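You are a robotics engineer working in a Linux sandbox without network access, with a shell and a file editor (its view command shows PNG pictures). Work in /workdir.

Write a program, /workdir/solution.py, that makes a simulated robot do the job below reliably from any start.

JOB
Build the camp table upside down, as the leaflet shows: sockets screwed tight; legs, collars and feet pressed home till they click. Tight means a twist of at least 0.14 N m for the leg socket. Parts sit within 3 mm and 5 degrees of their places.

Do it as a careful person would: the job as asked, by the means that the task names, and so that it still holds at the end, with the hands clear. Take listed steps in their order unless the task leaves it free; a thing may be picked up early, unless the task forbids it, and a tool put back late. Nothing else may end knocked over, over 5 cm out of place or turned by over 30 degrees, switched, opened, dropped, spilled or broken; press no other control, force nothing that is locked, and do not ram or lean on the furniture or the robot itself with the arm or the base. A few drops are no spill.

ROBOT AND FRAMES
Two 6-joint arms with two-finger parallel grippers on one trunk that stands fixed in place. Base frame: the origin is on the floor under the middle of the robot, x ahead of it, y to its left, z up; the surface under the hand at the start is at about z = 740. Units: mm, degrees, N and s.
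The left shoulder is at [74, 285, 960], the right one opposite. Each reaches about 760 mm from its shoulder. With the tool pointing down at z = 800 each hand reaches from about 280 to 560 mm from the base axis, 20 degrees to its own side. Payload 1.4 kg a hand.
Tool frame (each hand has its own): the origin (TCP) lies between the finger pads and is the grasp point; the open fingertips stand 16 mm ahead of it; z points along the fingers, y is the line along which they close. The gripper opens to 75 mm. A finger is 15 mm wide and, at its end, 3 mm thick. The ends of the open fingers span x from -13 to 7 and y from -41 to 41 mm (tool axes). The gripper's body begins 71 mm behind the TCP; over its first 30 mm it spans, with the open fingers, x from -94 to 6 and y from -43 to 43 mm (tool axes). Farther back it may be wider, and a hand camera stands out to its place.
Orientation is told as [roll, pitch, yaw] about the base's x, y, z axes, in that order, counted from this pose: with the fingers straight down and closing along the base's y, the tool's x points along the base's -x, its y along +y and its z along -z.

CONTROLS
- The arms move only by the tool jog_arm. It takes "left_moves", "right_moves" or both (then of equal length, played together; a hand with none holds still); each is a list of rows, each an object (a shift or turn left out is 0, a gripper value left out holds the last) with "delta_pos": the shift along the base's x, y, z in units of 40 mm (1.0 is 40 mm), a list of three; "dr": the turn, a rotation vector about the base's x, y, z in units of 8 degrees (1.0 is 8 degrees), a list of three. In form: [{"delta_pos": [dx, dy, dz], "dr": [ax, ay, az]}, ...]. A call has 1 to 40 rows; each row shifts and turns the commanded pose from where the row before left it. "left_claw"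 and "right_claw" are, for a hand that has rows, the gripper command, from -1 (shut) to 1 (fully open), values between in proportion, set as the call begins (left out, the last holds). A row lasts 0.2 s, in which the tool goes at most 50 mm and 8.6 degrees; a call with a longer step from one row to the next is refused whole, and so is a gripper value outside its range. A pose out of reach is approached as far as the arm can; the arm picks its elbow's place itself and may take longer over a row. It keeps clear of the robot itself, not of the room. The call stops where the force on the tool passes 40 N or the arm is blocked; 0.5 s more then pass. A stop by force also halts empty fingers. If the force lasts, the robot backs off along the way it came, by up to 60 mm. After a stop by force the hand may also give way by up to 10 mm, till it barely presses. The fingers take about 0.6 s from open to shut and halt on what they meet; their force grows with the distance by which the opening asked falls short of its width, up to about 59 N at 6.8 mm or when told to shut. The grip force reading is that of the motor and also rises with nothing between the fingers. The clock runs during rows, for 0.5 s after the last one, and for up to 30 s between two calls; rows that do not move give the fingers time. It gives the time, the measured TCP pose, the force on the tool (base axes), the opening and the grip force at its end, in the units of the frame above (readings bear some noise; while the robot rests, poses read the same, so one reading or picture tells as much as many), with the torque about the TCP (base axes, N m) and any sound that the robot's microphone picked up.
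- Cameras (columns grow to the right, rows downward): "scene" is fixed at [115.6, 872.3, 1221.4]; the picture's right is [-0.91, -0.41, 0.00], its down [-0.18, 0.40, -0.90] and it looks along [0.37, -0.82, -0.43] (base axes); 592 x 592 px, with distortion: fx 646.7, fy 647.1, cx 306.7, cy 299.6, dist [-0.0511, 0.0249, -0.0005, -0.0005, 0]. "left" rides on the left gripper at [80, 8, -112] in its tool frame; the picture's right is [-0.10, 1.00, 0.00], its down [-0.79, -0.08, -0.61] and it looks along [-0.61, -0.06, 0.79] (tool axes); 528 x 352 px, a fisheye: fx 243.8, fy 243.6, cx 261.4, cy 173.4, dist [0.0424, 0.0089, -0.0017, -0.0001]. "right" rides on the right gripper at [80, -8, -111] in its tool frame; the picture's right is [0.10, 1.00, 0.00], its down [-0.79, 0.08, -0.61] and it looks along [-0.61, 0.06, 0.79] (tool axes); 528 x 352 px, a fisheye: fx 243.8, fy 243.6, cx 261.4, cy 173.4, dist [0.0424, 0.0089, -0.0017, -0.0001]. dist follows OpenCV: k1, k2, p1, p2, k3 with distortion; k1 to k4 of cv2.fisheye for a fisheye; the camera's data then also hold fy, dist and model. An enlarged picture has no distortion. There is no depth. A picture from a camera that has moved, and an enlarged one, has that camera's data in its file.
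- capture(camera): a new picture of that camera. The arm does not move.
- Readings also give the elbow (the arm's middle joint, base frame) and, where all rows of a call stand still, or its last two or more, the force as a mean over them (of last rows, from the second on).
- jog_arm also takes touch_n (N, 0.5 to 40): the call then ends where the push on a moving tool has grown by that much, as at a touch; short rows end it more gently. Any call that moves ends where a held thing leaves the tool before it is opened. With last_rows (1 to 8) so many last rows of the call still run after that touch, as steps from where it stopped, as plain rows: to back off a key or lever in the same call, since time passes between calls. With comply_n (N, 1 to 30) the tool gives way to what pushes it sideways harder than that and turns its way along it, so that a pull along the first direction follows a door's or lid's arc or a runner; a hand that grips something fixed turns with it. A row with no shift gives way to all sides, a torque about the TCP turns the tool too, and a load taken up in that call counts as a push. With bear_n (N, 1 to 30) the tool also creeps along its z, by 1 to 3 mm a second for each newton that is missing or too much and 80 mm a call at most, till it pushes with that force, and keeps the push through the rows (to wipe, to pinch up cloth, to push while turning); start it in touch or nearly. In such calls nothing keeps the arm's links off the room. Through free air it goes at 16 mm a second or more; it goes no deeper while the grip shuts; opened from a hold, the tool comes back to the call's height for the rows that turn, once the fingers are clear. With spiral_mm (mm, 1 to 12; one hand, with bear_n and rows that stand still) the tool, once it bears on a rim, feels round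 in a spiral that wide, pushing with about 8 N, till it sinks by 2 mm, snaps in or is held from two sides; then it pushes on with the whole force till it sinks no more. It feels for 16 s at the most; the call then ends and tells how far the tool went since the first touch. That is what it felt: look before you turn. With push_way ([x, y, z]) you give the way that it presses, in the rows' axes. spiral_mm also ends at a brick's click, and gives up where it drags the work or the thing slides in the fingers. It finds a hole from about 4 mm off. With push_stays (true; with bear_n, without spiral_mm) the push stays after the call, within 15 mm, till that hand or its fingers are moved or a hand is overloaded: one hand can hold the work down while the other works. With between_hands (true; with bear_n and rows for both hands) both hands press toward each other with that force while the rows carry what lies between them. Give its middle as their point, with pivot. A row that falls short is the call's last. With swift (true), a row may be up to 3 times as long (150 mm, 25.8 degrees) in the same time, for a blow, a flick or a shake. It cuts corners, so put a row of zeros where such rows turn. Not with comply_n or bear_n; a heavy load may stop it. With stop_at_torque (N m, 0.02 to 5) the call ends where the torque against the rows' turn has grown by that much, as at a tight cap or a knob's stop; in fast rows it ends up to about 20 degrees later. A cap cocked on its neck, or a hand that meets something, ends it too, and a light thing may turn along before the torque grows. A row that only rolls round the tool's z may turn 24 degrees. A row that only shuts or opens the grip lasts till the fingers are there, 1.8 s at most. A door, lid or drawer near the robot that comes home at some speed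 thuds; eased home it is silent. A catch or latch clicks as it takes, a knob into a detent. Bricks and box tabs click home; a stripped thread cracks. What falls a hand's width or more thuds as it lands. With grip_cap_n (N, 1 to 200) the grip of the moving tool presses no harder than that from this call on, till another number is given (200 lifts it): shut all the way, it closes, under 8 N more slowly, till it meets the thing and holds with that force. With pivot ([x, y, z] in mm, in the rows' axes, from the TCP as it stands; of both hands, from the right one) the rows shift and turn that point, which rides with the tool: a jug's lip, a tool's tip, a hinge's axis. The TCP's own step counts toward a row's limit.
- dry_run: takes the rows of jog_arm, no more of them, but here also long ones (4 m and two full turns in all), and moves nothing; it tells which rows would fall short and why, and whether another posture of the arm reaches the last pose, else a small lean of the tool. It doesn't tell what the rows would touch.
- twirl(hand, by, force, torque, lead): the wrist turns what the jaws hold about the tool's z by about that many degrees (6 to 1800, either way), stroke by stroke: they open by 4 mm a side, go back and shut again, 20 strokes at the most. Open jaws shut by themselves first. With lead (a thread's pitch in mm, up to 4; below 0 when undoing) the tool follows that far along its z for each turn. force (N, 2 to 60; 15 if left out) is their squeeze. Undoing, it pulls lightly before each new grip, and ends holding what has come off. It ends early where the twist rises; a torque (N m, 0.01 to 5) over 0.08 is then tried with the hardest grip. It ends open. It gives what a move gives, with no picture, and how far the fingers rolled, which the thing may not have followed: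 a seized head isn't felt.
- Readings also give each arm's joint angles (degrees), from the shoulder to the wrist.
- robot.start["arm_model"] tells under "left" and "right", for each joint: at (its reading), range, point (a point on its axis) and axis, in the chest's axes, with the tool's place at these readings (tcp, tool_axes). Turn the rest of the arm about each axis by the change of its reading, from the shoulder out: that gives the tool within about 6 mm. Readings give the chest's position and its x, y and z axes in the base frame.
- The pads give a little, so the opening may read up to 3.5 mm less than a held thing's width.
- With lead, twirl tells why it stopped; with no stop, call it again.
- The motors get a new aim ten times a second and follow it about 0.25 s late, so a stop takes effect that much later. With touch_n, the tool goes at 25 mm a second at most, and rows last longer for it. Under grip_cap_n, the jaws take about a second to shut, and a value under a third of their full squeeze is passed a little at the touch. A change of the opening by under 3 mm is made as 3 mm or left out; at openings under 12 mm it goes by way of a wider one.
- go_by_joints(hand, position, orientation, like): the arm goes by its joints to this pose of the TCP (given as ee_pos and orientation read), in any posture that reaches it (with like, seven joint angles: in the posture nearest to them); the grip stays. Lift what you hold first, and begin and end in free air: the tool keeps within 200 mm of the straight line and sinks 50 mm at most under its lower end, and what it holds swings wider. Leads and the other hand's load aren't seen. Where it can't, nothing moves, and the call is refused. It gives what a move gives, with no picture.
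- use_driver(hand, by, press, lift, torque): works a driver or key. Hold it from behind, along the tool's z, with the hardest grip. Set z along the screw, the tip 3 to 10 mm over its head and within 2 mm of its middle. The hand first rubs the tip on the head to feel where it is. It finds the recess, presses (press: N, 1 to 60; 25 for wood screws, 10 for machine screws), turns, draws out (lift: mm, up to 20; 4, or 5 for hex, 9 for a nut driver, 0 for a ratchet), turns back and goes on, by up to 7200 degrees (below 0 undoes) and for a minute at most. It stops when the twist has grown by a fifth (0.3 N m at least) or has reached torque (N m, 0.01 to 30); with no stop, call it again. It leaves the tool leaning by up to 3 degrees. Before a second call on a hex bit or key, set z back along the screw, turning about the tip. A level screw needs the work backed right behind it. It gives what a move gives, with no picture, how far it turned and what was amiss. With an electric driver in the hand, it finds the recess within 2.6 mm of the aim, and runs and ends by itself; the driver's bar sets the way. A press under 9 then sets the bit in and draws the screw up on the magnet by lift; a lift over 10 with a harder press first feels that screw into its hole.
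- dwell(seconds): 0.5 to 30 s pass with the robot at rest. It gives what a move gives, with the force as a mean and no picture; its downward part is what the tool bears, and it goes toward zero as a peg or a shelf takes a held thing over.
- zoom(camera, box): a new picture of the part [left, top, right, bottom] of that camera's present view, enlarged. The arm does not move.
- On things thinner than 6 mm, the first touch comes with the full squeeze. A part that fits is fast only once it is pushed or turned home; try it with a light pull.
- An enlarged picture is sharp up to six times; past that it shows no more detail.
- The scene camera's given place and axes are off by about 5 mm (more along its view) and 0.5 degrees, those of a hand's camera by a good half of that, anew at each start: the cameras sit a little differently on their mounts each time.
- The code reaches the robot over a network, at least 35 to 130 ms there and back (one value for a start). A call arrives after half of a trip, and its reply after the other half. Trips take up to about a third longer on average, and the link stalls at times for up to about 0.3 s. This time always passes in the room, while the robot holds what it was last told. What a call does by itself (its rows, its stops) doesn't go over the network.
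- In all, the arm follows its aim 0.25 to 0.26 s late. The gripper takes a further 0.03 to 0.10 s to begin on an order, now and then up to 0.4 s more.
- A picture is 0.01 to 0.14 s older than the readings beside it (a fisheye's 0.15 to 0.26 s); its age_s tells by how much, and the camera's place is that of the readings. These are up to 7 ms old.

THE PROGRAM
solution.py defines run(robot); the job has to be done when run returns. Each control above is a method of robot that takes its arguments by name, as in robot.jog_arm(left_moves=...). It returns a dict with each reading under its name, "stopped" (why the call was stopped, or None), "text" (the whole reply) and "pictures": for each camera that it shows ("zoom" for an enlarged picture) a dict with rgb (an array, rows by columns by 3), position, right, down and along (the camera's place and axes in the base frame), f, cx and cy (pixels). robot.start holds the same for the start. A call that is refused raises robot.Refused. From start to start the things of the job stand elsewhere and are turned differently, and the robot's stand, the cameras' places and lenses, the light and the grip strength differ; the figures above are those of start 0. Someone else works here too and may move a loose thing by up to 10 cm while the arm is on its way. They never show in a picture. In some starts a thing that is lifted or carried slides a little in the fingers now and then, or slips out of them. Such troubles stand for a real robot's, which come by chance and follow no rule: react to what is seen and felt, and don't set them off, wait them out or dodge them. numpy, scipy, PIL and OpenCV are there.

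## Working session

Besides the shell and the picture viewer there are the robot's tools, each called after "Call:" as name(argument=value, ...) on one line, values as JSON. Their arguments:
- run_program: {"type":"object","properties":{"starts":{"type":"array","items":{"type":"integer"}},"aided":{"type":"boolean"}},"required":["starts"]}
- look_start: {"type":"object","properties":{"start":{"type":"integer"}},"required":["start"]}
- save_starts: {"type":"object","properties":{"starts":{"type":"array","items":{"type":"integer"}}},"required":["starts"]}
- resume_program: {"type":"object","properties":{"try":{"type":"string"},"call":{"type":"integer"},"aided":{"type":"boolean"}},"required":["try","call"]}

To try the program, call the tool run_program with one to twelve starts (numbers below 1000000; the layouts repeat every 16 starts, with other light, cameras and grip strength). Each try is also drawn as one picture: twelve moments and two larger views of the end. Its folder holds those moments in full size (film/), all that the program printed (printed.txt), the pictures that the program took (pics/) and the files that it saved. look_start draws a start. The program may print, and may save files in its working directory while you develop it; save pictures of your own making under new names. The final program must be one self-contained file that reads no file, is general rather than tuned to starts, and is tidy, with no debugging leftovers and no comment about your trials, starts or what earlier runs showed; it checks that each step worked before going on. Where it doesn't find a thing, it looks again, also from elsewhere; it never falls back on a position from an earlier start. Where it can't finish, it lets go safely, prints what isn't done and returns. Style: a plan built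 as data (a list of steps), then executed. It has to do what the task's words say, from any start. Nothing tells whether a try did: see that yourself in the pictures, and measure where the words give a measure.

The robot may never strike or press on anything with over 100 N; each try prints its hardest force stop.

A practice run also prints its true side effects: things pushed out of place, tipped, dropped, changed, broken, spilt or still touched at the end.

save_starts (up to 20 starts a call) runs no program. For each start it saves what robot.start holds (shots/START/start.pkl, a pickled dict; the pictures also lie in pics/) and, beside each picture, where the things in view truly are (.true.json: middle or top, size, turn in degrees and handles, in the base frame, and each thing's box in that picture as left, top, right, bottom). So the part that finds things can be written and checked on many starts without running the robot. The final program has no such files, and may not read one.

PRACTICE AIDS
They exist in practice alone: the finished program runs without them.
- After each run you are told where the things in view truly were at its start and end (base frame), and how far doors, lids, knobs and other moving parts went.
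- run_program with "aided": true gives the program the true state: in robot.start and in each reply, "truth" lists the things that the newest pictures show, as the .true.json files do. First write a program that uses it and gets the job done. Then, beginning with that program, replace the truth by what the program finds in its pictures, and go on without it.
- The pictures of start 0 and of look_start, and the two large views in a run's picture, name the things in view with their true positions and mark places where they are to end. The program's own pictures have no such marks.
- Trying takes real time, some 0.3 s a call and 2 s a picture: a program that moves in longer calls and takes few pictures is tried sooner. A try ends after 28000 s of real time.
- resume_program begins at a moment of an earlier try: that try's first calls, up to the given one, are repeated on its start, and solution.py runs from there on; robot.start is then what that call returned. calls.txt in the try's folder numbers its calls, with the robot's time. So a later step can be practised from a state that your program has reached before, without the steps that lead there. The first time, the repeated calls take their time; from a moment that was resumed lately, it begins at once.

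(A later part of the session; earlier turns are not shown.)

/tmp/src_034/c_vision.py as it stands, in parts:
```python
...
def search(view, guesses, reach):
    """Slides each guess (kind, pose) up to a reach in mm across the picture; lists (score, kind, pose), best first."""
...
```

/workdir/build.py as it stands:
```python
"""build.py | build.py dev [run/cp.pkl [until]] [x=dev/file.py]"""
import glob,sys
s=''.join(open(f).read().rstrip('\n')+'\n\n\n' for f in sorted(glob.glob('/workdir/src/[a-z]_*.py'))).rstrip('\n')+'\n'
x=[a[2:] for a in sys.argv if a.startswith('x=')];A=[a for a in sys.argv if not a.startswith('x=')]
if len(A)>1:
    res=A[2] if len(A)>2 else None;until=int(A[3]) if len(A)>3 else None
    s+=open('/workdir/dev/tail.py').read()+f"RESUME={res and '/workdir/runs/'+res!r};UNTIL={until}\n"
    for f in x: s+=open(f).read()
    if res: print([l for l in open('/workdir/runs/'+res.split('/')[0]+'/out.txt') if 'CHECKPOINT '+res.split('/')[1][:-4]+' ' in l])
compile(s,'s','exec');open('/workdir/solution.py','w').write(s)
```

```bash
cd /workdir; ls runs; ls runs/034* | head -40; cat dev/o; cat dev/tail.py | head -120
```

```text
030_start44
030_start45
030_start46
030_start47
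030_start48
030_start49
030_start50
030_start51
030_start52
030_start53
030_start54
030_start55
031_start56
031_start57
031_start58
031_start59
031_start60
031_start61
031_start62
031_start63
031_start64
031_start65
031_start66
031_start67
032_start68
032_start69
032_start70
032_start71
032_start72
032_start73
032_start74
032_start75
032_start76
032_start77
032_start78
032_start79
033_start100
033_start108
033_start80
033_start81
033_start82
033_start83
033_start84
033_start85
033_start87
033_start88
033_start91
033_start92
034_start101
034_start104
034_start107
034_start109
034_start124
034_start86
034_start89
034_start90
034_start93
034_start94
034_start95
034_start96
runs/034_start101:
calls.txt
cp00.pkl
cp01.pkl
cp02.pkl
cp03.pkl
cp04.pkl
cp05.pkl
cp06.pkl
cp07.pkl
cp08.pkl
cp09.pkl
cp10.pkl
cp11.pkl
cp12.pkl
cp13.pkl
cp14.pkl
cp15.pkl
cp16.pkl
cp17.pkl
cp18.pkl
cp19.pkl
dbg
dump
film
film.png
jog.txt
out.txt
pics
printed.txt
solution.py

runs/034_start104:
calls.txt
cp00.pkl
cp01.pkl
cp02.pkl
cp03.pkl
cp04.pkl
cp05.pkl
#!/bin/bash
# usage: o run [from] [to] [all]
f=/workdir/runs/$1/out.txt
awk -v a=${2:-0} -v b=${3:-999999} '{n=substr($1,2)+0; if($1 ~ /^\[/) cur=n; if(cur>=a && cur<=b) print}' $f | { if [ -z "$4" ]; then grep -v -e ' obs ' -e ' \. ' -e 'relocate' -e 'measure_hold' -e 'hover ' -e '  = ' -e ' release' -e 'survey \[' -e 'inspect '; else cat; fi; } | sed -e 's/  */ /g' | cut -c1-${W:-190}


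# ================= dev harness
import sys,os,pickle,time,traceback,inspect as _insp
from PIL import Image
np.set_printoptions(precision=1,suppress=True,linewidth=200)
_NAMES={'leg socket':'socket','lock collar':'collar','rubber foot':'foot','table leg':'leg','long brace':'long brace','short brace':'short brace'}
class _Cap(BaseException): pass
class _R:
    def __init__(s,r): s.r=r;s.start=r.start;s.n=0;s.clock=0;s.truth=r.start.get('truth');s.pics=0
    def __getattr__(s,k):
        f=getattr(s.r,k)
        if k=='Refused': return f
        def g(**a):
            if s.n>2600 or time.process_time()>1100: raise _Cap()
            s.n+=1;o=f(**a);k=='jog_arm' and _jog(s,a,o);s.clock=o.get('clock',s.clock);s.pics+=k in('zoom','capture')
            if o.get('truth'): s.truth=o['truth']
            return o
        return g
_G={}
def _jog(s,a,o):
    for h in HANDS:
        if h+'_moves' not in a: continue
        c=_G.setdefault('cmd',{}).get(h)
        if c is None: c=read_pose(o,h)
        else:
            for r in a[h+'_moves']: c=nudged(c,np.r_[np.multiply(r.get('dr',[0,0,0]),8),np.multiply(r.get('delta_pos',[0,0,0]),40)])
        if o['stopped']: c=read_pose(o,h)
        _G['cmd'][h]=c;fr=[x.function for x in _insp.stack(0)[2:7] if x.function not in('g','play','_play2')]
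        open('jog.txt','a').write(f"{s.n} {h} {fr[0]} {len(a[h+'_moves'])} "+' '.join(f'{x:.2f}' for x in np.r_[backward(h,c),backward(h,read_pose(o,h))])+'\n')
def _dump(tag,*a):
    def slim(v):
        if isinstance(v,list): return [slim(x) for x in v]
        if isinstance(v,View): return ('view',cv2.imencode('.png',v.rgb,[cv2.IMWRITE_PNG_COMPRESSION,1])[1],np.packbits(v.hidden),v.lens,v.frame,v.slack)
        return v
    _G['j']=_G.get('j',0)+1;os.makedirs('dump',exist_ok=True);pickle.dump([slim(x) for x in a],open(f"dump/{_G['r'].n:04d}_{_G['j']}_{tag.replace(' ','')}.pkl",'wb'))
def _log(*a): _G['f'].write(f"[{_G['r'].n} {_G['r'].clock:.0f}] "+'  '*_G.get('d',0)+' '.join(str(x) for x in a)+'\n')
def _fmt(x):
    if isinstance(x,Part): return f'<{x.kind} {x.base} {x.slot}>'
    if isinstance(x,Arm): return x.hand
    if isinstance(x,Stance): return f'S{x.frame[:3,3]}t{angle(x.frame[:3,2],UP):.0f}'
    if isinstance(x,Move): return f'M({x.hand} ga{angle(x.pick[:3,2],-UP):.0f}{"+-"[int(x.grasp.frame[0,2]<0)]} w{x.grasp.width} {x.grasp.frame[:3,3]} {_fmt(x.target)})'
    if isinstance(x,np.ndarray): return str(x[:3,3]) if x.shape==(4,4) else str(x) if x.size<8 else '..'
    if isinstance(x,(list,tuple)): return '['+' '.join(map(_fmt,x[:6]))+']'
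    if isinstance(x,float): return f'{x:.2f}'
    if isinstance(x,View): return 'view'
    if isinstance(x,Fit): return f'fit q{x.quality:.2f}'
    if isinstance(x,Step): return f'{x.kind}/{x.slot}'
    return str(x)[:90]
def _trace(cls,name):
    f=getattr(cls,name)
    def g(self,*a,**k):
        _log(name,*map(_fmt,a));_G['d']=_G.get('d',0)+1
        try:
            o=f(self,*a,**k)
            if o is not None and not isinstance(o,(Arm,tuple)): _log('=',_fmt(o))
            return o
        except Setback as e:
            if not getattr(e,'said',0): _log('SETBACK',e);e.said=1
            raise
        finally: _G['d']-=1
    setattr(cls,name,g)
def _pic(v,lines,tag):
    im=np.clip(v.rgb*(150/max(np.percentile(v.rgb,80),40)),0,255).astype(np.uint8)
    cs,_=cv2.findContours(v.hidden,cv2.RETR_LIST,cv2.CHAIN_APPROX_NONE);cv2.drawContours(im,cs,-1,(255,255,0),1)
    for l in lines:
        for u in v.project(l.points): cv2.circle(im,(int(round(u[0])),int(round(u[1]))),1,(255,0,0),-1)
    os.makedirs('dbg',exist_ok=True);Image.fromarray(im).save(f"dbg/{_G['r'].n:04d}_{tag.replace(' ','')}.jpg",quality=88)
_fit=fit_shape
def fit_shape(views,pieces,frame,cov,pivot=(0,0,0),*a,**k):
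    f=_fit(views,pieces,frame,cov,pivot,*a,**k);kind=next((n for n,s in SHAPES.items() if s.pieces is pieces),'x');who=sys._getframe(1+(sys._getframe(1).f_code.co_name=='best_fit')).f_code.co_name
    if any(fr.function=='identify' for fr in _insp.stack(0)[1:6]) or any(fr.function=='fit_eyes' for fr in _insp.stack(0)[1:6]): return f
    if any(fr.function=='refit' for fr in _insp.stack(0)[1:5]): return f
    _dump(who+'_'+kind,views,kind,frame,cov,pivot)
    _log('fit',kind,carry(f.frame,pivot),f'tilt {angle(f.frame[:3,2],UP):.1f} q{f.quality:.2f} n{len(f.matched)} moved',twist_between(frame@shift(*pivot),f.frame@shift(*pivot)))
    if who in('gauge',): _log('  sd',np.sqrt(np.diag(f.covariance))*10,'eyes',*[(v.frame[:3,3]-f.frame[:3,3]).round() for v in views])
    _G['i']=_G.get('i',0)+1
    for k,v in enumerate(views): _pic(v,[silhouette(v,pieces,f.frame)],f"{who}_{kind}_{_G['i']}_{k}")
    return f
_fe=fit_eyes
def fit_eyes(views,shape,frame):
    f=_fe(views,shape,frame);kind=next(n for n,s in SHAPES.items() if s is shape)
    _dump('gauge_'+kind,views,kind,frame,None,(0,0,0))
    _log('EYES',kind,f.frame[:3,3],f'tilt {angle(f.frame[:3,2],UP):.1f} q{f.quality:.2f} views {len(views)} moved',twist_between(frame,f.frame),'sd',[np.sqrt(np.linalg.eigvalsh(f.scatter(o))) for o in shape.openings])
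    _G['i']=_G.get('i',0)+1
    for k,v in enumerate(views): _pic(v,[silhouette(v,shape.pieces,f.frame)],f"gauge_{kind}_{_G['i']}_{k}")
    return f
_ident=identify
def identify(world,view,point,kinds):
    kind,f=_ident(world,view,point,kinds);_log('identify',point,kinds,'->',kind,carry(f.frame,SHAPES[kind].middle),f'tilt {angle(f.frame[:3,2],UP):.0f} q{f.quality:.2f}')
    _pic(view,[silhouette(view,SHAPES[kind].pieces,f.frame)],'id_'+kind);return kind,f
_refit=refit
def refit(world,view,part):
    F=world.frame(part);f=_refit(world,view,part);k=part.kind;m=shift(*SHAPES[k].middle)
    _log('refit',k,carry(f.frame,SHAPES[k].middle),f'tilt {angle(f.frame[:3,2],UP):.1f} q{f.quality:.2f} v{shown(view,k,f.frame):.1f} moved',twist_between(F@m,f.frame@m))
    _dump('refit_'+k,view,k,F,copy.deepcopy(vars(world.belief)),part.slot);_pic(view,[silhouette(view,SHAPES[k].pieces,f.frame)],'refit_'+k);return f
_route=route
def route(world,part,goals):
    t=time.process_time();m=_route(world,part,goals);_log('route',part.kind,world.middle(part),_fmt(m),f'{time.process_time()-t:.0f}s');return m
_obs=Belief.observe
def _observe(self,view,hand,joints,fixed=()):
    rel=lambda:inverse(self.top)@self.tool(hand,joints);a=rel();b4=copy.deepcopy(vars(self));s4=self.state;o=_obs(self,view,hand,joints)
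    if self.state is s4: o=f'IGNORED {o}' and (_log('obs ignored'),_dump('obs',view,b4,hand,joints),_pic(view,[straight_edges(view,self.top,rim_runs(TOP_HALF,14,TOP_THICK,'green'),5)],'obs'),o)[-1]
    _log('obs',hand[0],'zoom' if fixed else '',o,'tool/top moved',twist_between(a,rel()),'top',self.value('top'),'board',self.value('board'))
    if fixed or not o: _pic(view,[silhouette(view,p,self.top@pl) for p,pl in fixed]+[straight_edges(view,self.top,rim_runs(TOP_HALF,14,TOP_THICK,'green'),5)],'obs')
    return o
Belief.observe=_observe
_play=Arm.play
def _play2(self,aims,rest=1,**o):
    try: _play(self,aims,rest,**o)
    finally:
        r=self.reply;h=self.hand;who=sys._getframe(1).f_code.co_name
        extra=[l for l in r['text'].split('\n') if not l.startswith(('left_','right_','chest','clock')) and l.strip() and 'joints allow' not in l and 'stops so far' not in l]
        F=np.array(r[h+'_force'])
        if who not in('settle','slide','follow') or extra or norm(F)>6:
            _log('.',who,self.tool[:3,3],'lag',twist_between(self.reading,self.aim),'F',F,'Mz',r[h+'_moment'][2],'w',r[h+'_grip_width'],*[e[:330] for e in extra])
Arm.play=_play2
for _n,_f in list(vars(Builder).items()):
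    if callable(_f) and _n[0]!='_' and not _insp.isgeneratorfunction(_f) and _n not in('other','watch','look','close_up','missing','part_at','goals','drive','park','travel','hold_of','back_off','nearer_arm','attempt','left_on','carry_out','build'): _trace(Builder,_n)
for _n in('lower','seek','press','drag'): _trace(Arm,_n)
```

```bash
cd /workdir; python - <<'E'
import glob,re
for f in sorted(glob.glob('runs/03[34]*/out.txt')):
    L=open(f).read().split('\n');o=[]
    for i,l in enumerate(L):
        m=re.search(r'grasp <foot (\S+) (\S+)> M\((\w+) (ga\S+) w(\S+) (\[.*?\])',l)
        if m:
            w=None;res=[]
            for k in L[i+1:i+400]:
                if ' grasp <' in k: break
                if w is None and '. grip' in k:
                    ww=float(re.search(r' w (\S+)',k)[1])
                    if ww<25: w=ww
                if 'SETBACK' in k: res.append(k.split('SETBACK')[1].strip()[:25])
                if ' press ' in k and 'foot/' not in k: res.append('press')
            o.append(f"{m[4]} w{m[5]} z{m[6].strip('[]').split()[-1]} ->{w} {res[:2]}")
    print(f[5:-8]);[print('    ',x) for x in o if 'didn' in x or (re.search(r'->(\S+)',x)[1]!='None' and float(re.search(r'->(\S+)',x)[1])<20.5)]
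E
```

```text
033_start100
     ga20+ w23 z27.2 ->20.1 []
     ga30+ w23 z26.5 ->20.4 []
     ga40+ w23 z25.6 ->18.4 ['press', 'press']
     ga40+ w23 z25.6 ->19.6 ['press', 'press']
     ga70+ w23 z21.5 ->19.9 ['press', 'press']
     ga20+ w23 z27.2 ->20.2 ['press', 'press']
033_start108
     ga20+ w23 z27.2 ->19.1 []
     ga40+ w23 z25.6 ->19.8 ['press', 'press']
     ga40+ w23 z25.6 ->18.5 ['press', 'press']
     ga40+ w23 z25.6 ->20.1 ['press', 'press']
     ga20+ w23 z27.2 ->19.5 ['press', 'press']
033_start80
     ga40+ w23 z25.6 ->19.8 ['press', 'press']
     ga30+ w23 z26.5 ->18.6 ["the foot didn't go on"]
     ga50+ w23 z25.3 ->19.7 ['press', 'press']
     ga20+ w23 z27.2 ->19.2 ['press', 'press']
     ga30+ w23 z22.7 ->20.3 ['press', 'press']
033_start81
     ga50+ w23 z25.3 ->19.5 ['press', 'press']
     ga50+ w23 z25.3 ->20.3 ['press', 'press']
     ga20+ w23 z27.2 ->20.0 ['press', 'press']
033_start82
     ga20+ w23 z27.2 ->20.1 []
     ga20+ w23 z27.2 ->19.8 []
     ga30+ w23 z26.5 ->19.5 ['press', 'press']
     ga40+ w23 z25.6 ->19.8 ['press', 'press']
     ga20+ w23 z27.2 ->19.8 ['press', 'press']
     ga50+ w23 z26.5 ->18.2 []
     ga50+ w23 z25.3 ->19.5 []
033_start83
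     ga50+ w23 z25.3 ->18.4 []
     ga20+ w23 z24.9 ->19.7 ['press', 'press']
     ga20+ w23 z27.2 ->20.3 ['press', 'press']
     ga60+ w23 z24. ->19.4 ['press', 'press']
033_start84
     ga20+ w23 z27.2 ->19.8 []
     ga40+ w23 z25.6 ->19.8 ['press', 'press']
     ga40+ w23 z25.6 ->19.8 ['press', 'press']
     ga30+ w23 z26.5 ->19.8 []
     ga30+ w23 z26.5 ->18.6 ['press', 'press']
     ga20+ w23 z27.2 ->19.5 ['press', 'press']
033_start85
     ga30+ w23 z26.5 ->19.1 ['press', 'press']
     ga30+ w23 z26.5 ->18.2 ['a pose is out of the left']
     ga10+ w23 z27.6 ->19.8 ['press', 'press']
     ga40+ w23 z25.6 ->20.0 ['press', 'press']
     ga50+ w23 z25.3 ->20.3 ['press', 'press']
033_start87
     ga50+ w23 z25.3 ->19.6 ['press', 'press']
     ga30+ w23 z26.5 ->20.0 ['press', 'press']
     ga30+ w23 z26.5 ->20.0 ['press', 'press']
     ga20+ w23 z27.2 ->20.0 ['press', 'press']
033_start88
     ga50+ w23 z25.3 ->19.8 ['press', 'press']
     ga30+ w23 z26.5 ->18.7 ["the foot didn't go on"]
     ga50+ w23 z25.3 ->19.1 ['press', 'press']
     ga20+ w23 z27.2 ->20.2 ['press', 'press']
     ga40+ w23 z25.6 ->20.4 ['press', 'press']
033_start91
     ga50+ w23 z21.5 ->19.0 ['press', 'press']
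     ga20+ w23 z27.2 ->19.8 ['press', 'press']
     ga40+ w23 z25.6 ->19.5 ['press', 'press']
     ga30+ w23 z26.5 ->19.5 ['press', 'press']
033_start92
     ga20+ w23 z27.2 ->19.8 []
034_start101
     ga30+ w23 z26.5 ->19.9 ['press', 'press']
     ga30+ w23 z26.5 ->19.9 ['press', 'press']
     ga50+ w23 z25.3 ->20.3 ['press', 'press']
     ga20+ w23 z27.2 ->18.8 ['press', 'press']
034_start104
     ga50+ w23 z25.3 ->18.8 []
     ga40+ w23 z25.6 ->19.7 ['press', 'press']
     ga20+ w23 z27.2 ->20.3 ['press', 'press']
     ga20+ w23 z27.2 ->18.6 ['press', 'press']
     ga40+ w23 z27.6 ->20.0 []
     ga40+ w23 z27.6 ->19.4 ['press', 'press']
034_start107
     ga50+ w23 z25.3 ->18.2 ['press', 'press']
     ga20+ w23 z27.2 ->19.6 ['press', 'press']
     ga40+ w23 z25.6 ->19.6 ['press', 'press']
     ga20+ w23 z27.2 ->19.9 ['press', 'press']
034_start109
     ga50+ w23 z25.3 ->20.4 []
     ga50+ w23 z25.3 ->19.9 ['press', 'press']
     ga20+ w23 z27.2 ->19.3 ['press', 'press']
     ga30+ w23 z26.5 ->20.3 ['press', 'press']
     ga10+ w23 z27.6 ->20.2 ['press', 'press']
034_start124
     ga20+ w23 z27.2 ->19.7 []
     ga50+ w23 z25.3 ->18.9 ['press', 'press']
     ga40+ w23 z25.6 ->20.0 ['press', 'press']
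     ga40+ w23 z25.6 ->20.0 ['press', 'press']
     ga20+ w23 z27.2 ->20.0 ['press', 'press']
034_start86
     ga20+ w23 z27.2 ->20.3 []
     ga40+ w23 z25.6 ->18.6 ['press', 'press']
     ga50+ w23 z25.3 ->20.3 ['press', 'press']
     ga20+ w23 z27.2 ->20.3 ['press', 'press']
034_start89
     ga50+ w23 z25.3 ->19.3 ["the foot didn't go on"]
     ga30+ w23 z26.5 ->19.1 ["the foot didn't go on"]
     ga30+ w23 z26.5 ->20.2 ['press', 'press']
     ga20+ w23 z27.2 ->19.6 ['press', 'press']
     ga20+ w23 z27.2 ->20.0 []
     ga30+ w23 z29.2 ->19.8 ['press', 'press']
     ga30+ w23 z29.2 ->19.6 ['press', 'press']
034_start90
     ga50+ w23 z25.3 ->19.8 ['press', 'press']
     ga30+ w23 z26.5 ->18.8 ['press', 'press']
     ga50+ w23 z25.3 ->19.8 ['press', 'press']
     ga20+ w23 z27.2 ->20.1 ['press', 'press']
034_start93
     ga50+ w23 z25.3 ->19.7 []
     ga50+ w23 z25.3 ->20.0 ['press', 'press']
     ga20+ w23 z27.2 ->20.4 ['press', 'press']
     ga40+ w23 z25.6 ->19.9 ['press', 'press']
     ga10+ w23 z27.6 ->19.7 ['press', 'press']
034_start94
     ga30+ w23 z26.5 ->19.9 ['press', 'press']
     ga50+ w23 z25.3 ->19.9 ['press', 'press']
     ga10+ w23 z27.6 ->19.9 ['press', 'press']
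034_start95
     ga30+ w23 z26.5 ->18.5 ["the foot didn't go on"]
     ga40+ w23 z25.6 ->19.8 ['press', 'press']
     ga20+ w23 z27.2 ->19.5 ['press', 'press']
     ga20+ w23 z27.2 ->19.8 ['press', 'press']
034_start96
     ga40+ w23 z25.6 ->18.6 ['press', 'press']
     ga30+ w23 z26.5 ->19.0 ['press', 'press']
     ga50+ w23 z25.3 ->19.6 ['press', 'press']
     ga20+ w23 z27.2 ->19.8 ['press', 'press']
```

```bash
cd /workdir; for r in 034_start89 034_start95; do n=$(grep -n "foot didn't go on" runs/$r/out.txt | head -1 | cut -d: -f1); awk -v n=$n 'NR<=n' runs/$r/out.txt | tac | awk '{print} /grasp <foot/{exit}' | tac | grep -v -e ' obs ' -e ' sd ' | sed -e 's/  */ /g' | cut -c1-170 | awk '!/\. seek/ || (c++%6==0)'; echo; done
```

```text
[1147 1858] grasp <foot board None> M(left ga50+ w23 [-7.3 0. 25.3] S[497.8 238.4 923.1]t0)
[1148 1860] . grip [471.8 241.5 945.4] lag [-0.1 0.2 0.2 -1. -0.2 1.3] F [0.2 0.4 0.6] Mz -0.02 w 36.4
[1151 1870] remeasure left <foot board None>
[1152 1870] refit foot [ 447.4 -237.9 764.5] tilt 0.6 q0.95 v1.0 moved [-0.1 0.1 0.6 1.2 0.1 0. ]
[1152 1870] = True
[1158 1879] . grip [ 443.1 -231.5 778.9] lag [-0. -0. 0.3 0.7 0.3 -0.4] F [-1. 1. 0.8] Mz -0.03 w 19.3
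[1159 1881] place left <foot left None> S[497.8 238.4 923.1]t0
[1159 1881] hover left <foot left None> S[497.8 238.4 923.1]t0
[1161 1888] measure_hold left <foot left None>
[1162 1888] fit foot [495.5 243.4 982.4] tilt 0.9 q0.75 n40 moved [-0.4 -0.4 0.1 0.6 -0.2 2.5]
[1162 1888] = True
[1163 1889] = <function Builder.hover.<locals>.above at 0x7f610730f060>
[1163 1889] gauge left <foot left None> [<leg top 1>]
[1167 1894] fit leg [496.4 238.3 938.7] tilt 0.0 q0.72 n111 moved [-0. -0. -0. -1.4 -0.2 1.6]
[1167 1894] fit leg [496.7 238.8 936.3] tilt 0.0 q0.53 n125 moved [ 0. -0. -0. -1.1 0.3 -0.8]
[1167 1894] fit foot [495.1 238.9 948.6] tilt 2.0 q0.69 n100 moved [ 0.1 1.8 -0.1 -1.3 -0.4 -1.6]
[1167 1894] = [[0. 0. ]
 [0. 0.1]]
[1169 1897] seek [494.1 245.7 961.9] [[497.8 238.5 937.1]] 6 [[0. 0. ]
 [0. 0.1]]
[1170 1898] . seek [494.1 245.1 960.7] lag [ 0.2 0.1 0. 0. 0.6 -2.3] F [-1.4 -0.4 0.1] Mz 0.03 w 19.3
[1176 1904] . seek [492.9 245.6 959. ] lag [ 0.9 2.4 0.8 -5.6 3.2 -12. ] F [ 0.2 -0.1 1.6] Mz 0.03 w 19.1
[1182 1909] . seek [492.8 243.4 958.3] lag [ 1.5 3.7 0.9 -8. 3.6 -16.6] F [ 0.1 -0.4 4.3] Mz 0.01 w 19.1
[1182 1909] = False
[1183 1910] . ease [492.9 243.7 961.3] lag [ 0.4 0.3 0.3 -0.1 -0.4 -2.9] F [-0.6 0.6 0.5] Mz 0.0 w 19.3
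[1184 1912] gauge left <foot left None> [<leg top 1>]
[1188 1913] fit leg [496.1 238.2 939. ] tilt 0.0 q0.72 n112 moved [-0. -0. -0. -1.7 -0.9 1.9]
[1188 1913] fit leg [496.6 239.3 936.9] tilt 0.0 q0.53 n127 moved [ 0. -0. -0. -1.2 0.3 -0.1]
[1188 1913] fit foot [496.9 239.6 951.7] tilt 0.7 q0.80 n93 moved [-0.5 0. -0. -0.1 0.4 0.9]
[1188 1913] = [[0. 0. ]
 [0. 0.1]]
[1193 1919] seek [494.3 245.8 961. ] [[497.8 239.1 937.1]] 6 [[0. 0. ]
 [0. 0.1]]
[1199 1925] . seek [494.7 244.9 961.4] lag [ 1. 2.6 0.7 -6.9 2.9 -11.6] F [-1. -0.5 1.6] Mz 0.01 w 19.3
[1205 1930] . seek [493.8 246.7 962. ] lag [ 0.9 3.2 0.8 -8.5 3. -12.2] F [ 1.2 -1. 2.1] Mz 0.0 w 19.3
[1206 1932] = False
[1207 1932] . ease [495.2 245.5 963.4] lag [ 0.1 0.7 0.1 -1.5 -0.7 -2. ] F [-0.1 -0.2 -0.2] Mz 0.05 w 19.3
[1208 1934] gauge left <foot left None> [<leg top 1>]
[1212 1935] fit leg [496.3 238.4 938.5] tilt 0.0 q0.74 n111 moved [-0. -0. -0. -1.3 -0.8 1.4]
[1212 1935] fit leg [496.5 239. 937. ] tilt 0.0 q0.52 n125 moved [ 0. -0. -0. -1. -0.2 -0.1]
[1212 1935] fit foot [497.7 239.6 950.7] tilt 0.6 q0.78 n93 moved [-0.3 0.5 -0. -0.3 0.3 0. ]
[1212 1935] = [[0. 0. ]
 [0. 0.1]]
[1213 1937] seek [494.1 245.4 961. ] [[497.5 239.1 937.1]] 6 [[0. 0. ]
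 [0. 0.1]]
[1218 1942] . seek [494.5 245.8 961.6] lag [ 0.7 2.2 0.5 -5.7 1.6 -11.9] F [-0.2 -1.4 4.4] Mz 0.01 w 19.3
[1224 1948] . seek [494.1 245.2 961.5] lag [ 0.7 2.2 0.8 -4.3 2.7 -11.8] F [-1.6 0. 1.5] Mz 0.03 w 19.3
[1226 1950] = False
[1227 1951] . ease [495.5 245.1 964.6] lag [ 0.1 0.6 0.3 -1.3 -0.4 -3.1] F [ 0.3 -0.8 -0.7] Mz 0.01 w 19.3
[1228 1952] SETBACK the foot didn't go on

[1152 1864] grasp <foot board None> M(right ga30+ w23 [-4.7 0. 26.5] S[482.8 -90.1 922.2]t0)
[1153 1867] . grip [553.5 5.3 997.4] lag [-0. 0. -0.1 -0.1 -0.3 0. ] F [-0.7 -0.3 0.1] Mz -0.02 w 36.3
[1156 1875] remeasure right <foot board None>
[1157 1875] refit foot [ 432. -268.8 763.7] tilt 1.1 q0.98 v1.0 moved [ 0.3 -0.2 0.9 2.3 0.8 0. ]
[1157 1875] = True
[1163 1883] . grip [ 427.4 -268.1 778.7] lag [-0.1 -0.1 -0.1 0.1 -1.2 -0.1] F [ 0. -0.3 0. ] Mz -0.01 w 18.5
[1164 1885] place right <foot right None> S[482.8 -90.1 922.2]t0
[1164 1885] hover right <foot right None> S[482.8 -90.1 922.2]t0
[1166 1889] measure_hold right <foot right None>
[1167 1889] fit foot [481.7 -94.2 979. ] tilt 3.3 q0.69 n49 moved [ 1.2 -2.8 -0. 0.7 0.2 2. ]
[1167 1889] = True
[1168 1890] = <function Builder.hover.<locals>.above at 0x7fa33bcb3d80>
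[1168 1890] gauge right <foot right None> [<leg top 0>]
[1172 1894] fit leg [479.8 -93. 937.6] tilt 0.0 q0.71 n123 moved [ 0. -0. -0. -2.3 -2.5 1.3]
[1172 1894] fit leg [478.9 -91.2 937.2] tilt 0.0 q0.58 n134 moved [-0. -0. 0. -3.1 -0.7 0.9]
[1172 1894] fit foot [483.8 -90.4 950.2] tilt 1.7 q0.85 n77 moved [-1.5 -0.8 -0. 2.1 -0.8 0.3]
[1172 1894] = [[ 0. -0. ]
 [-0. 0.1]]
[1173 1896] seek [475.8 -92.3 960.5] [[482.1 -90.5 936.3]] 6 [[ 0. -0. ]
 [-0. 0.1]]
[1174 1897] . seek [476.8 -92.2 961.4] lag [-0.5 0.6 0. -1. -0.1 -4.5] F [0.2 0.8 1.4] Mz 0.02 w 18.5
[1180 1903] . seek [475.8 -91.2 961. ] lag [ -1.6 2.5 0.2 -6.3 -4.3 -11.2] F [1.4 0.8 2.7] Mz 0.06 w 18.5
[1186 1909] . seek [476.5 -93. 961.3] lag [ -1.8 2.7 -0. -8.5 -6. -11.5] F [1.9 1. 2.6] Mz -0.05 w 18.5
[1186 1909] = False
[1187 1910] . ease [478.2 -92.3 962.4] lag [-0.6 0.3 0.1 -1.7 -0.7 -1.1] F [ 0.3 0. -0.6] Mz -0.01 w 18.5
[1190 1913] gauge right <foot right None> [<leg top 0>]
[1194 1915] fit leg [481. -92.7 937.6] tilt 0.0 q0.71 n114 moved [ 0. -0. -0. 0.9 -0.7 1.3]
[1194 1915] fit leg [478.9 -91.4 937.4] tilt 0.0 q0.60 n128 moved [ 0. 0. -0. -1.2 0.7 1.1]
[1194 1915] fit foot [479.9 -92.5 948.3] tilt 0.8 q0.77 n75 moved [-0.8 -0.2 -0. -2. -1.7 -0. ]
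[1194 1915] = [[ 0. -0. ]
 [-0. 0.1]]
[1195 1917] seek [475.9 -92.5 960.5] [[480. -92. 936.3]] 6 [[ 0. -0. ]
 [-0. 0.1]]
[1201 1923] . seek [475.8 -92.4 960.6] lag [ -1.1 1.5 -0.1 -2.6 -2.9 -10.8] F [-1.8 -0.7 3.1] Mz 0.05 w 18.5
[1207 1929] . seek [475.3 -90.6 960.9] lag [ -1.1 1.5 -0.1 -3.2 -3.8 -11. ] F [ 0. -0.2 2.9] Mz 0.03 w 18.5
[1208 1930] = False
[1209 1931] . ease [475.8 -90.9 962.9] lag [-0.1 -0. -0.2 0.4 -1.8 -2. ] F [-0.9 -0.3 -0.4] Mz 0.0 w 18.5
[1210 1932] gauge right <foot right None> [<leg top 0>]
[1214 1935] fit leg [479.8 -93. 937.8] tilt 0.0 q0.74 n122 moved [ 0. -0. -0. 0.6 -0.2 1.5]
[1214 1935] fit leg [479.9 -92.8 937.4] tilt 0.0 q0.62 n130 moved [0. 0. 0. 0.7 0. 1.1]
[1214 1935] fit foot [478.2 -91.1 950. ] tilt 0.4 q0.84 n79 moved [-0.3 -0.1 0. -1.6 0.7 -0.1]
[1214 1935] = [[ 0.1 -0. ]
 [-0. 0. ]]
[1218 1940] seek [476.7 -94.1 960.7] [[479.2 -92.8 936.3]] 6 [[ 0.1 -0. ]
 [-0. 0. ]]
[1223 1944] . seek [477.1 -94.8 957.8] lag [-0.6 1.9 0.2 -5. -1.6 -7.8] F [-0.3 -0.3 1.8] Mz -0.01 w 18.5
[1229 1950] . seek [477.9 -95.7 957.9] lag [ -1.6 3.5 0.2 -8.7 -3.7 -16.2] F [1.8 1.1 4.7] Mz -0.07 w 18.5
[1231 1952] = False
[1232 1953] . ease [478.2 -95.1 958.9] lag [-0. 0.3 -0.1 -0.8 -0.7 -1.2] F [ 0. -0.5 -0.5] Mz -0.02 w 18.5
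[1233 1954] SETBACK the foot didn't go on
```

```bash
cd /workdir; python - <<'E'
import glob,re
rows=[]
for f in sorted(glob.glob('runs/03[1234]*/out.txt')):
    L=open(f).read().split('\n')
    for i,l in enumerate(L):
        m=re.search(r'grasp <foot (\S+) (\S+)> M\((\w+) (ga\S+) w(\S+) (\[.*?\])',l)
        if m:
            w=None;ws=None;res=[];seek=False
            for j,k in enumerate(L[i+1:i+400]):
                if ' grasp <' in k: break
                if w is None and '. grip' in k:
                    ww=float(re.search(r' w (\S+)',k)[1])
                    if ww<25: w=ww
                if '. seek' in k and ws is None: ws=float(re.search(r' w (\S+)',k)[1])
                if re.search(r'\] +seek ',k): seek=True
                if seek and re.search(r'= (True|False)',k): res.append('True' in k);seek=False
            if ws: rows.append((ws,w,m[4],m[6].strip('[]').split()[-1],res,f[5:-8]))
rows.sort()
for r in rows[:30]: print(r)
print(len(rows))
import numpy as np
for lo,hi in((0,18.6),(18.6,19.2),(19.2,19.8),(19.8,20.4),(20.4,30)):
    s=[r for r in rows if lo<=r[1]<hi];print(lo,hi,len(s),sum(r[4][0] for r in s if r[4]),np.round(np.percentile([r[0] for r in s],[0,10,50,90]),1))
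E
```

```text
(18.5, 17.8, 'ga30+', '26.5', [False, False, False], '032_start73')
(18.5, 18.3, 'ga40+', '25.6', [False, False, False], '032_start70')
(18.5, 18.5, 'ga30+', '26.5', [False, False, False], '034_start95')
(18.6, 18.6, 'ga30+', '26.5', [False, False, False], '033_start80')
(18.7, 18.7, 'ga30+', '26.5', [False, False, False], '033_start88')
(18.8, 20.3, 'ga20+', '27.2', [True], '034_start104')
(18.9, 18.9, 'ga50+', '25.3', [True], '034_start124')
(19.1, 19.1, 'ga30+', '26.5', [False, False, False], '034_start89')
(19.1, 19.5, 'ga20+', '27.2', [True], '034_start95')
(19.2, 19.2, 'ga40+', '25.6', [True], '031_start56')
(19.3, 19.3, 'ga20+', '27.2', [True], '034_start109')
(19.3, 19.3, 'ga50+', '25.3', [False, False, False], '034_start89')
(19.3, 19.6, 'ga40+', '25.6', [True], '034_start107')
(19.4, 17.2, 'ga30+', '26.5', [True], '031_start64')
(19.4, 19.4, 'ga20+', '27.2', [False, False, False], '031_start56')
(19.4, 19.4, 'ga30+', '26.5', [True], '031_start66')
(19.5, 19.5, 'ga20+', '27.2', [False, False, False], '031_start59')
(19.5, 19.6, 'ga30+', '26.5', [True], '032_start70')
(19.6, 19.8, 'ga30+', '26.5', [True], '032_start72')
(19.7, 19.7, 'ga20+', '24.9', [True], '033_start83')
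(19.7, 19.7, 'ga40+', '25.6', [True], '031_start62')
(19.7, 19.7, 'ga40+', '25.6', [True], '034_start104')
(19.7, 19.7, 'ga50+', '25.3', [True], '033_start80')
(19.8, 19.2, 'ga50+', '25.3', [True], '031_start57')
(19.8, 19.8, 'ga30+', '26.5', [True], '032_start77')
(19.8, 19.8, 'ga30+', '29.2', [False, True], '034_start89')
(19.8, 19.9, 'ga30+', '26.5', [True], '032_start70')
(19.9, 19.9, 'ga30+', '26.5', [True], '034_start101')
(19.9, 19.9, 'ga30+', '26.5', [True], '034_start101')
(20.0, 20.0, 'ga20+', '27.2', [True], '032_start75')
170
0 18.6 11 7 [18.5 18.5 21.6 21.8]
18.6 19.2 16 12 [18.6 18.8 21.5 22. ]
19.2 19.8 50 46 [19.1 19.4 21.6 21.9]
19.8 20.4 71 69 [18.8 20.  21.6 22. ]
20.4 30 22 22 [20.4 20.5 21.8 22.1]
```

```bash
cd /workdir; python dev/lint.py; python build.py; wc solution.py; sed -n 1,205p solution.py
```

```text
unused ['run']
no attr set()
unused methods ['screw', 'thread']
lines 2616 long []
  2615  15706 131998 solution.py
"""Builds the camp table upside down: sockets, legs, braces, collars and feet.

The hand cameras calibrate the arms against the board and the table top, and measure every
part before it is gripped, in the fingers and where it ends up. A small planner picks hand,
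grip and path, and sets a part down in between where one grip can't do the move.
Lengths are in mm, angles in degrees, poses are 4x4 matrices in the robot's base frame.
"""
import contextlib
import copy
import functools
import itertools
import math
import re
from dataclasses import dataclass, field, replace

import cv2
import numpy as np
from scipy.linalg import block_diag
from scipy.ndimage import gaussian_filter1d, maximum_filter1d
from scipy.sparse.csgraph import dijkstra
from scipy.spatial.distance import cdist
from scipy.spatial.transform import Rotation

cv2.setNumThreads(1)


class Setback(Exception):
    """An attempt didn't work out; looking again and retrying may help."""


class Outdated(Setback):
    """A closer look has shown that a move needs planning anew."""


class Stopped(Setback):
    """The robot ended a move early."""


# ---------------------------------------------------------------- rigid motion

EX, EY, UP = np.eye(3)


def norm(v):
    return np.sqrt(np.einsum("...i,...i", v, v))


def unit(v):
    v = np.asarray(v, float)
    return v / np.maximum(norm(v), 1e-12)[..., None]


def rotation(vector):
    return Rotation.from_rotvec(vector, degrees=True).as_matrix()


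def rotvec(matrix):
    return Rotation.from_matrix(matrix).as_rotvec(degrees=True)


def pose(turn=np.eye(3), at=(0, 0, 0)):
    turn, at = np.asarray(turn, float), np.asarray(at, float)
    out = np.zeros(np.broadcast_shapes(turn.shape[:-2], at.shape[:-1]) + (4, 4))
    out[..., :3, :3], out[..., :3, 3], out[..., 3, 3] = turn, at, 1
    return out


def shift(x=0.0, y=0.0, z=0.0):
    return pose(at=(x, y, z))


def spin(axis, degrees):
    return pose(rotation(np.multiply.outer(np.asarray(degrees, float), axis)))


def inverse(frame):
    back = np.swapaxes(frame[..., :3, :3], -1, -2)
    return pose(back, -(back @ frame[..., :3, 3:])[..., 0])


def carry(frame, points):
    return np.asarray(points, float) @ frame[:3, :3].T + frame[:3, 3]


def moved(frame, by):
    return pose(frame[..., :3, :3], frame[..., :3, 3] + by)


def nudged(frame, twist):
    """Turns a frame about its own origin and shifts it, both in base axes."""
    return pose(rotation(twist[:3]) @ frame[:3, :3], frame[:3, 3] + twist[3:])


def swung(frame, pivot, degrees):
    """Turns a frame about the upright through a point."""
    return pose(at=pivot) @ spin(UP, degrees) @ moved(frame, -pivot)


def twist_between(start, end):
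    turn = rotvec(end[..., :3, :3] @ np.swapaxes(start[..., :3, :3], -1, -2))
    return np.concatenate([turn, end[..., :3, 3] - start[..., :3, 3]], -1)


def angle(a, b):
    return np.degrees(np.arccos(np.clip(np.sum(unit(a) * unit(b), -1), -1, 1)))


def pointing(heading, tilt, at):
    """A tool pose: fingers down, then tilted toward the heading."""
    return pose(at=at) @ spin(UP, heading) @ spin(EY, 180 - np.asarray(tilt, float))


# ---------------------------------------------------------------- arm kinematics

HANDS = ("left", "right")
SIDE = {"left": -1.0, "right": 1.0}
MOUNT = {"left": np.array([60.0, 300.0, 960.0]), "right": np.array([60.0, -300.0, 960.0])}
SHOULDER, UPPER_ARM, FOREARM, WRIST = 20.0, 264.0, math.hypot(245, 60), 74.0
FOREARM_BEND = math.atan2(60, 245)
TOOL_OFFSET, TOOL_LENGTH = 44.0, 166.3
JOINT_LOW = np.array([-148.0, -88.0, 22.0, -88.0, 2.0, -118.0])
JOINT_HIGH = np.array([148.0, 118.0, 175.0, 88.0, 178.0, 118.0])
JOINT_FRICTION = np.array([0.13, 0.33, 0.25, 0.26, 0.26, 0.15])
JOINT_STIFFNESS = np.array([80.0, 80.0, 80.0, 10.0, 10.0, 10.0])


def chain(hand, joints):
    """Tool pose, and a point on each joint's axis with that axis."""
    q = np.radians(joints)[..., None]
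    side = SIDE[hand]
    yaw = side * q[..., 0, :]
    out = np.cos(yaw) * EX + np.sin(yaw) * EY
    across = np.cos(yaw) * EY - np.sin(yaw) * EX

    def leaning(t):
        return np.sin(t) * out + np.cos(t) * UP

    pitch = q[..., 1, :] + q[..., 2, :] + q[..., 3, :]
    mount = MOUNT[hand] + 0 * out
    shoulder = mount + SHOULDER * out
    elbow = shoulder + UPPER_ARM * leaning(q[..., 1, :])
    wrist = elbow + FOREARM * leaning(q[..., 1, :] + q[..., 2, :] - FOREARM_BEND)
    cross = wrist + WRIST * leaning(pitch)
    back = leaning(pitch + math.pi / 2)
    sway, roll = side * (math.pi / 2 - q[..., 4, :]), side * q[..., 5, :]
    z = np.cos(sway) * leaning(pitch) + np.sin(sway) * across
    x = np.cos(roll) * back + np.sin(roll) * np.cross(z, back)
    tool = pose(np.stack([x, np.cross(z, x), z], -1), cross + TOOL_LENGTH * z + TOOL_OFFSET * x)
    points = np.stack([mount, shoulder, elbow, wrist, cross, cross], -2)
    axes = np.stack([side * UP + 0 * out, across, across, across, side * back, side * z], -2)
    return tool, points, axes


def forward(hand, joints):
    return chain(hand, joints)[0]


def backward(hand, tool):
    """Joint angles for tool poses; they lie outside the limits where a pose is out of reach."""
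    side = SIDE[hand]
    x, z = tool[..., :3, 0], tool[..., :3, 2]
    cross = tool[..., :3, 3] - TOOL_LENGTH * z - TOOL_OFFSET * x - MOUNT[hand]
    out = unit(cross * [1, 1, 0])
    sway = np.arcsin(np.clip(np.sum(z * np.cross(UP, out), -1), -1, 1))
    pitch = np.arctan2(np.sum(z * out, -1), z[..., 2]) % (2 * math.pi)
    far = np.sum(cross * out, -1) - SHOULDER - WRIST * np.sin(pitch)
    high = cross[..., 2] - WRIST * np.cos(pitch)
    cosine = (far**2 + high**2 - UPPER_ARM**2 - FOREARM**2) / (2 * UPPER_ARM * FOREARM)
    bend = np.arccos(np.clip(cosine, -1, 1))
    lift = np.arctan2(far, high) - np.arctan2(FOREARM * np.sin(bend), UPPER_ARM + FOREARM * np.cos(bend))
    back = np.cos(pitch)[..., None] * out - np.sin(pitch)[..., None] * UP
    roll = np.arctan2(np.sum(x * np.cross(z, back), -1), np.sum(x * back, -1))
    elbow = bend + FOREARM_BEND
    return np.degrees(np.stack([side * np.arctan2(out[..., 1], out[..., 0]), lift, elbow,
                                pitch - lift - elbow, math.pi / 2 - side * sway, side * roll], -1))


def joint_room(joints):
    """Degrees left to the nearest joint limit."""
    return np.minimum(joints - JOINT_LOW, JOINT_HIGH - joints).min(-1)


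def wind_up(hand, joints, force):
    """How far the soft joints must be aimed beyond where they stand to exert a force with the fingers."""
    tool, points, axes = chain(hand, joints)
    torques = np.sum(axes * np.cross((tool[..., None, :3, 3] - points) / 1000, force), -1)
    return np.degrees(torques / JOINT_STIFFNESS)


def lag(hand, joints, force):
    """How many mm the fingers stay behind their aim, along any base axis, while they press down with a force."""
    return np.abs(forward(hand, joints + wind_up(hand, joints, -force * UP)) - forward(hand, joints))[..., :3, 3].max(-1)


def weight_torques(hand, joints):
    """Rough gravity load (N m) on the shoulder, the elbow and the two wrist joints."""
    tool, points, axes = chain(hand, joints)
    masses = np.triu(np.tile([1.0, 0.9, 0.75, 0.7], (4, 1)))
    ends = np.concatenate([points[..., 2:5, :], points[..., 4:5, :] + 140 * tool[..., None, :3, 2]], -2)
    levers = masses @ ((points[..., 1:5, :] + ends) / 2) - masses.sum(1)[:, None] * points[..., 1:5, :]
    return np.sum(np.cross(levers, -9.81e-3 * UP) * axes[..., 1:5, :], -1)


# ---------------------------------------------------------------- the kit and the hands
```

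```bash
cd /workdir; grep -n -i -E "trial|start [0-9]|earlier run|debug|TODO|open\(|pickle|truth|seen in|\bruns?\b|print\(" solution.py; grep -n "#" solution.py | cut -c1-170
```

```text
508:        run = pixels[ahead] - pixels[loop]
509:        ends = np.cumsum(norm(run))
512:        back = ((ends[k] - marks) / np.maximum(norm(run[k]), 1e-9))[:, None]
514:        normals.append(unit(np.c_[run[k, 1], -run[k, 0]]))
524:def straight_edges(view, frame, runs, spacing):
527:    for start, end, outward, material in runs:
655:    """The first good fit from a run of guesses, or else the best."""
757:    runs = []
761:        runs.append((middle - along, middle + along, outward, material))
762:    return runs
1030:        """Runs through joint angles, at so many mm a row."""
1113:        """Pushes down harder and harder, then with a short run-up, till something clicks."""
1771:    """The hand, the grasp and the clockwise run of spins, in degrees, that turn a socket best."""
2465:            run = np.linspace(0, spins[0] - spins[-1], 2 + int((spins[0] - spins[-1]) / 7.5))
2467:            turned = arm.twist(moved(tools(run), np.outer(run / run[-1], homeward)))
2472:            arm.play(arm.reading_for(tools(run[run < turned + 4][::-1])))
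2569:            print(f"Setback: {setback}.")
2599:        print(f"Not done: {names}." if undone else "The table is built.")
2610:def run(robot):
39:# ---------------------------------------------------------------- rigid motion
113:# ---------------------------------------------------------------- arm kinematics
204:# ---------------------------------------------------------------- the kit and the hands
206:# Heights are counted from the board's face, places from the middle of the board or the top.
309:# Cross sections of a finger from its tip back: z, least x, and its thickness at the front and back edges.
329:# How far above the top's face the parts belong, and how far they slide onto what they are put on.
350:# ---------------------------------------------------------------- pictures and edges
752:# ---------------------------------------------------------------- where hands, board and top truly are
926:# ---------------------------------------------------------------- driving an arm and its camera
1178:# ---------------------------------------------------------------- what stands where
1417:# ---------------------------------------------------------------- grips, routes and paths
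1869:# ---------------------------------------------------------------- finding loose parts
2026:# ---------------------------------------------------------------- the work
2049:    # ---- getting about
2079:    # ---- looking
2263:    # ---- handling
2414:    # ---- fastening
2523:    # ---- the whole job
```

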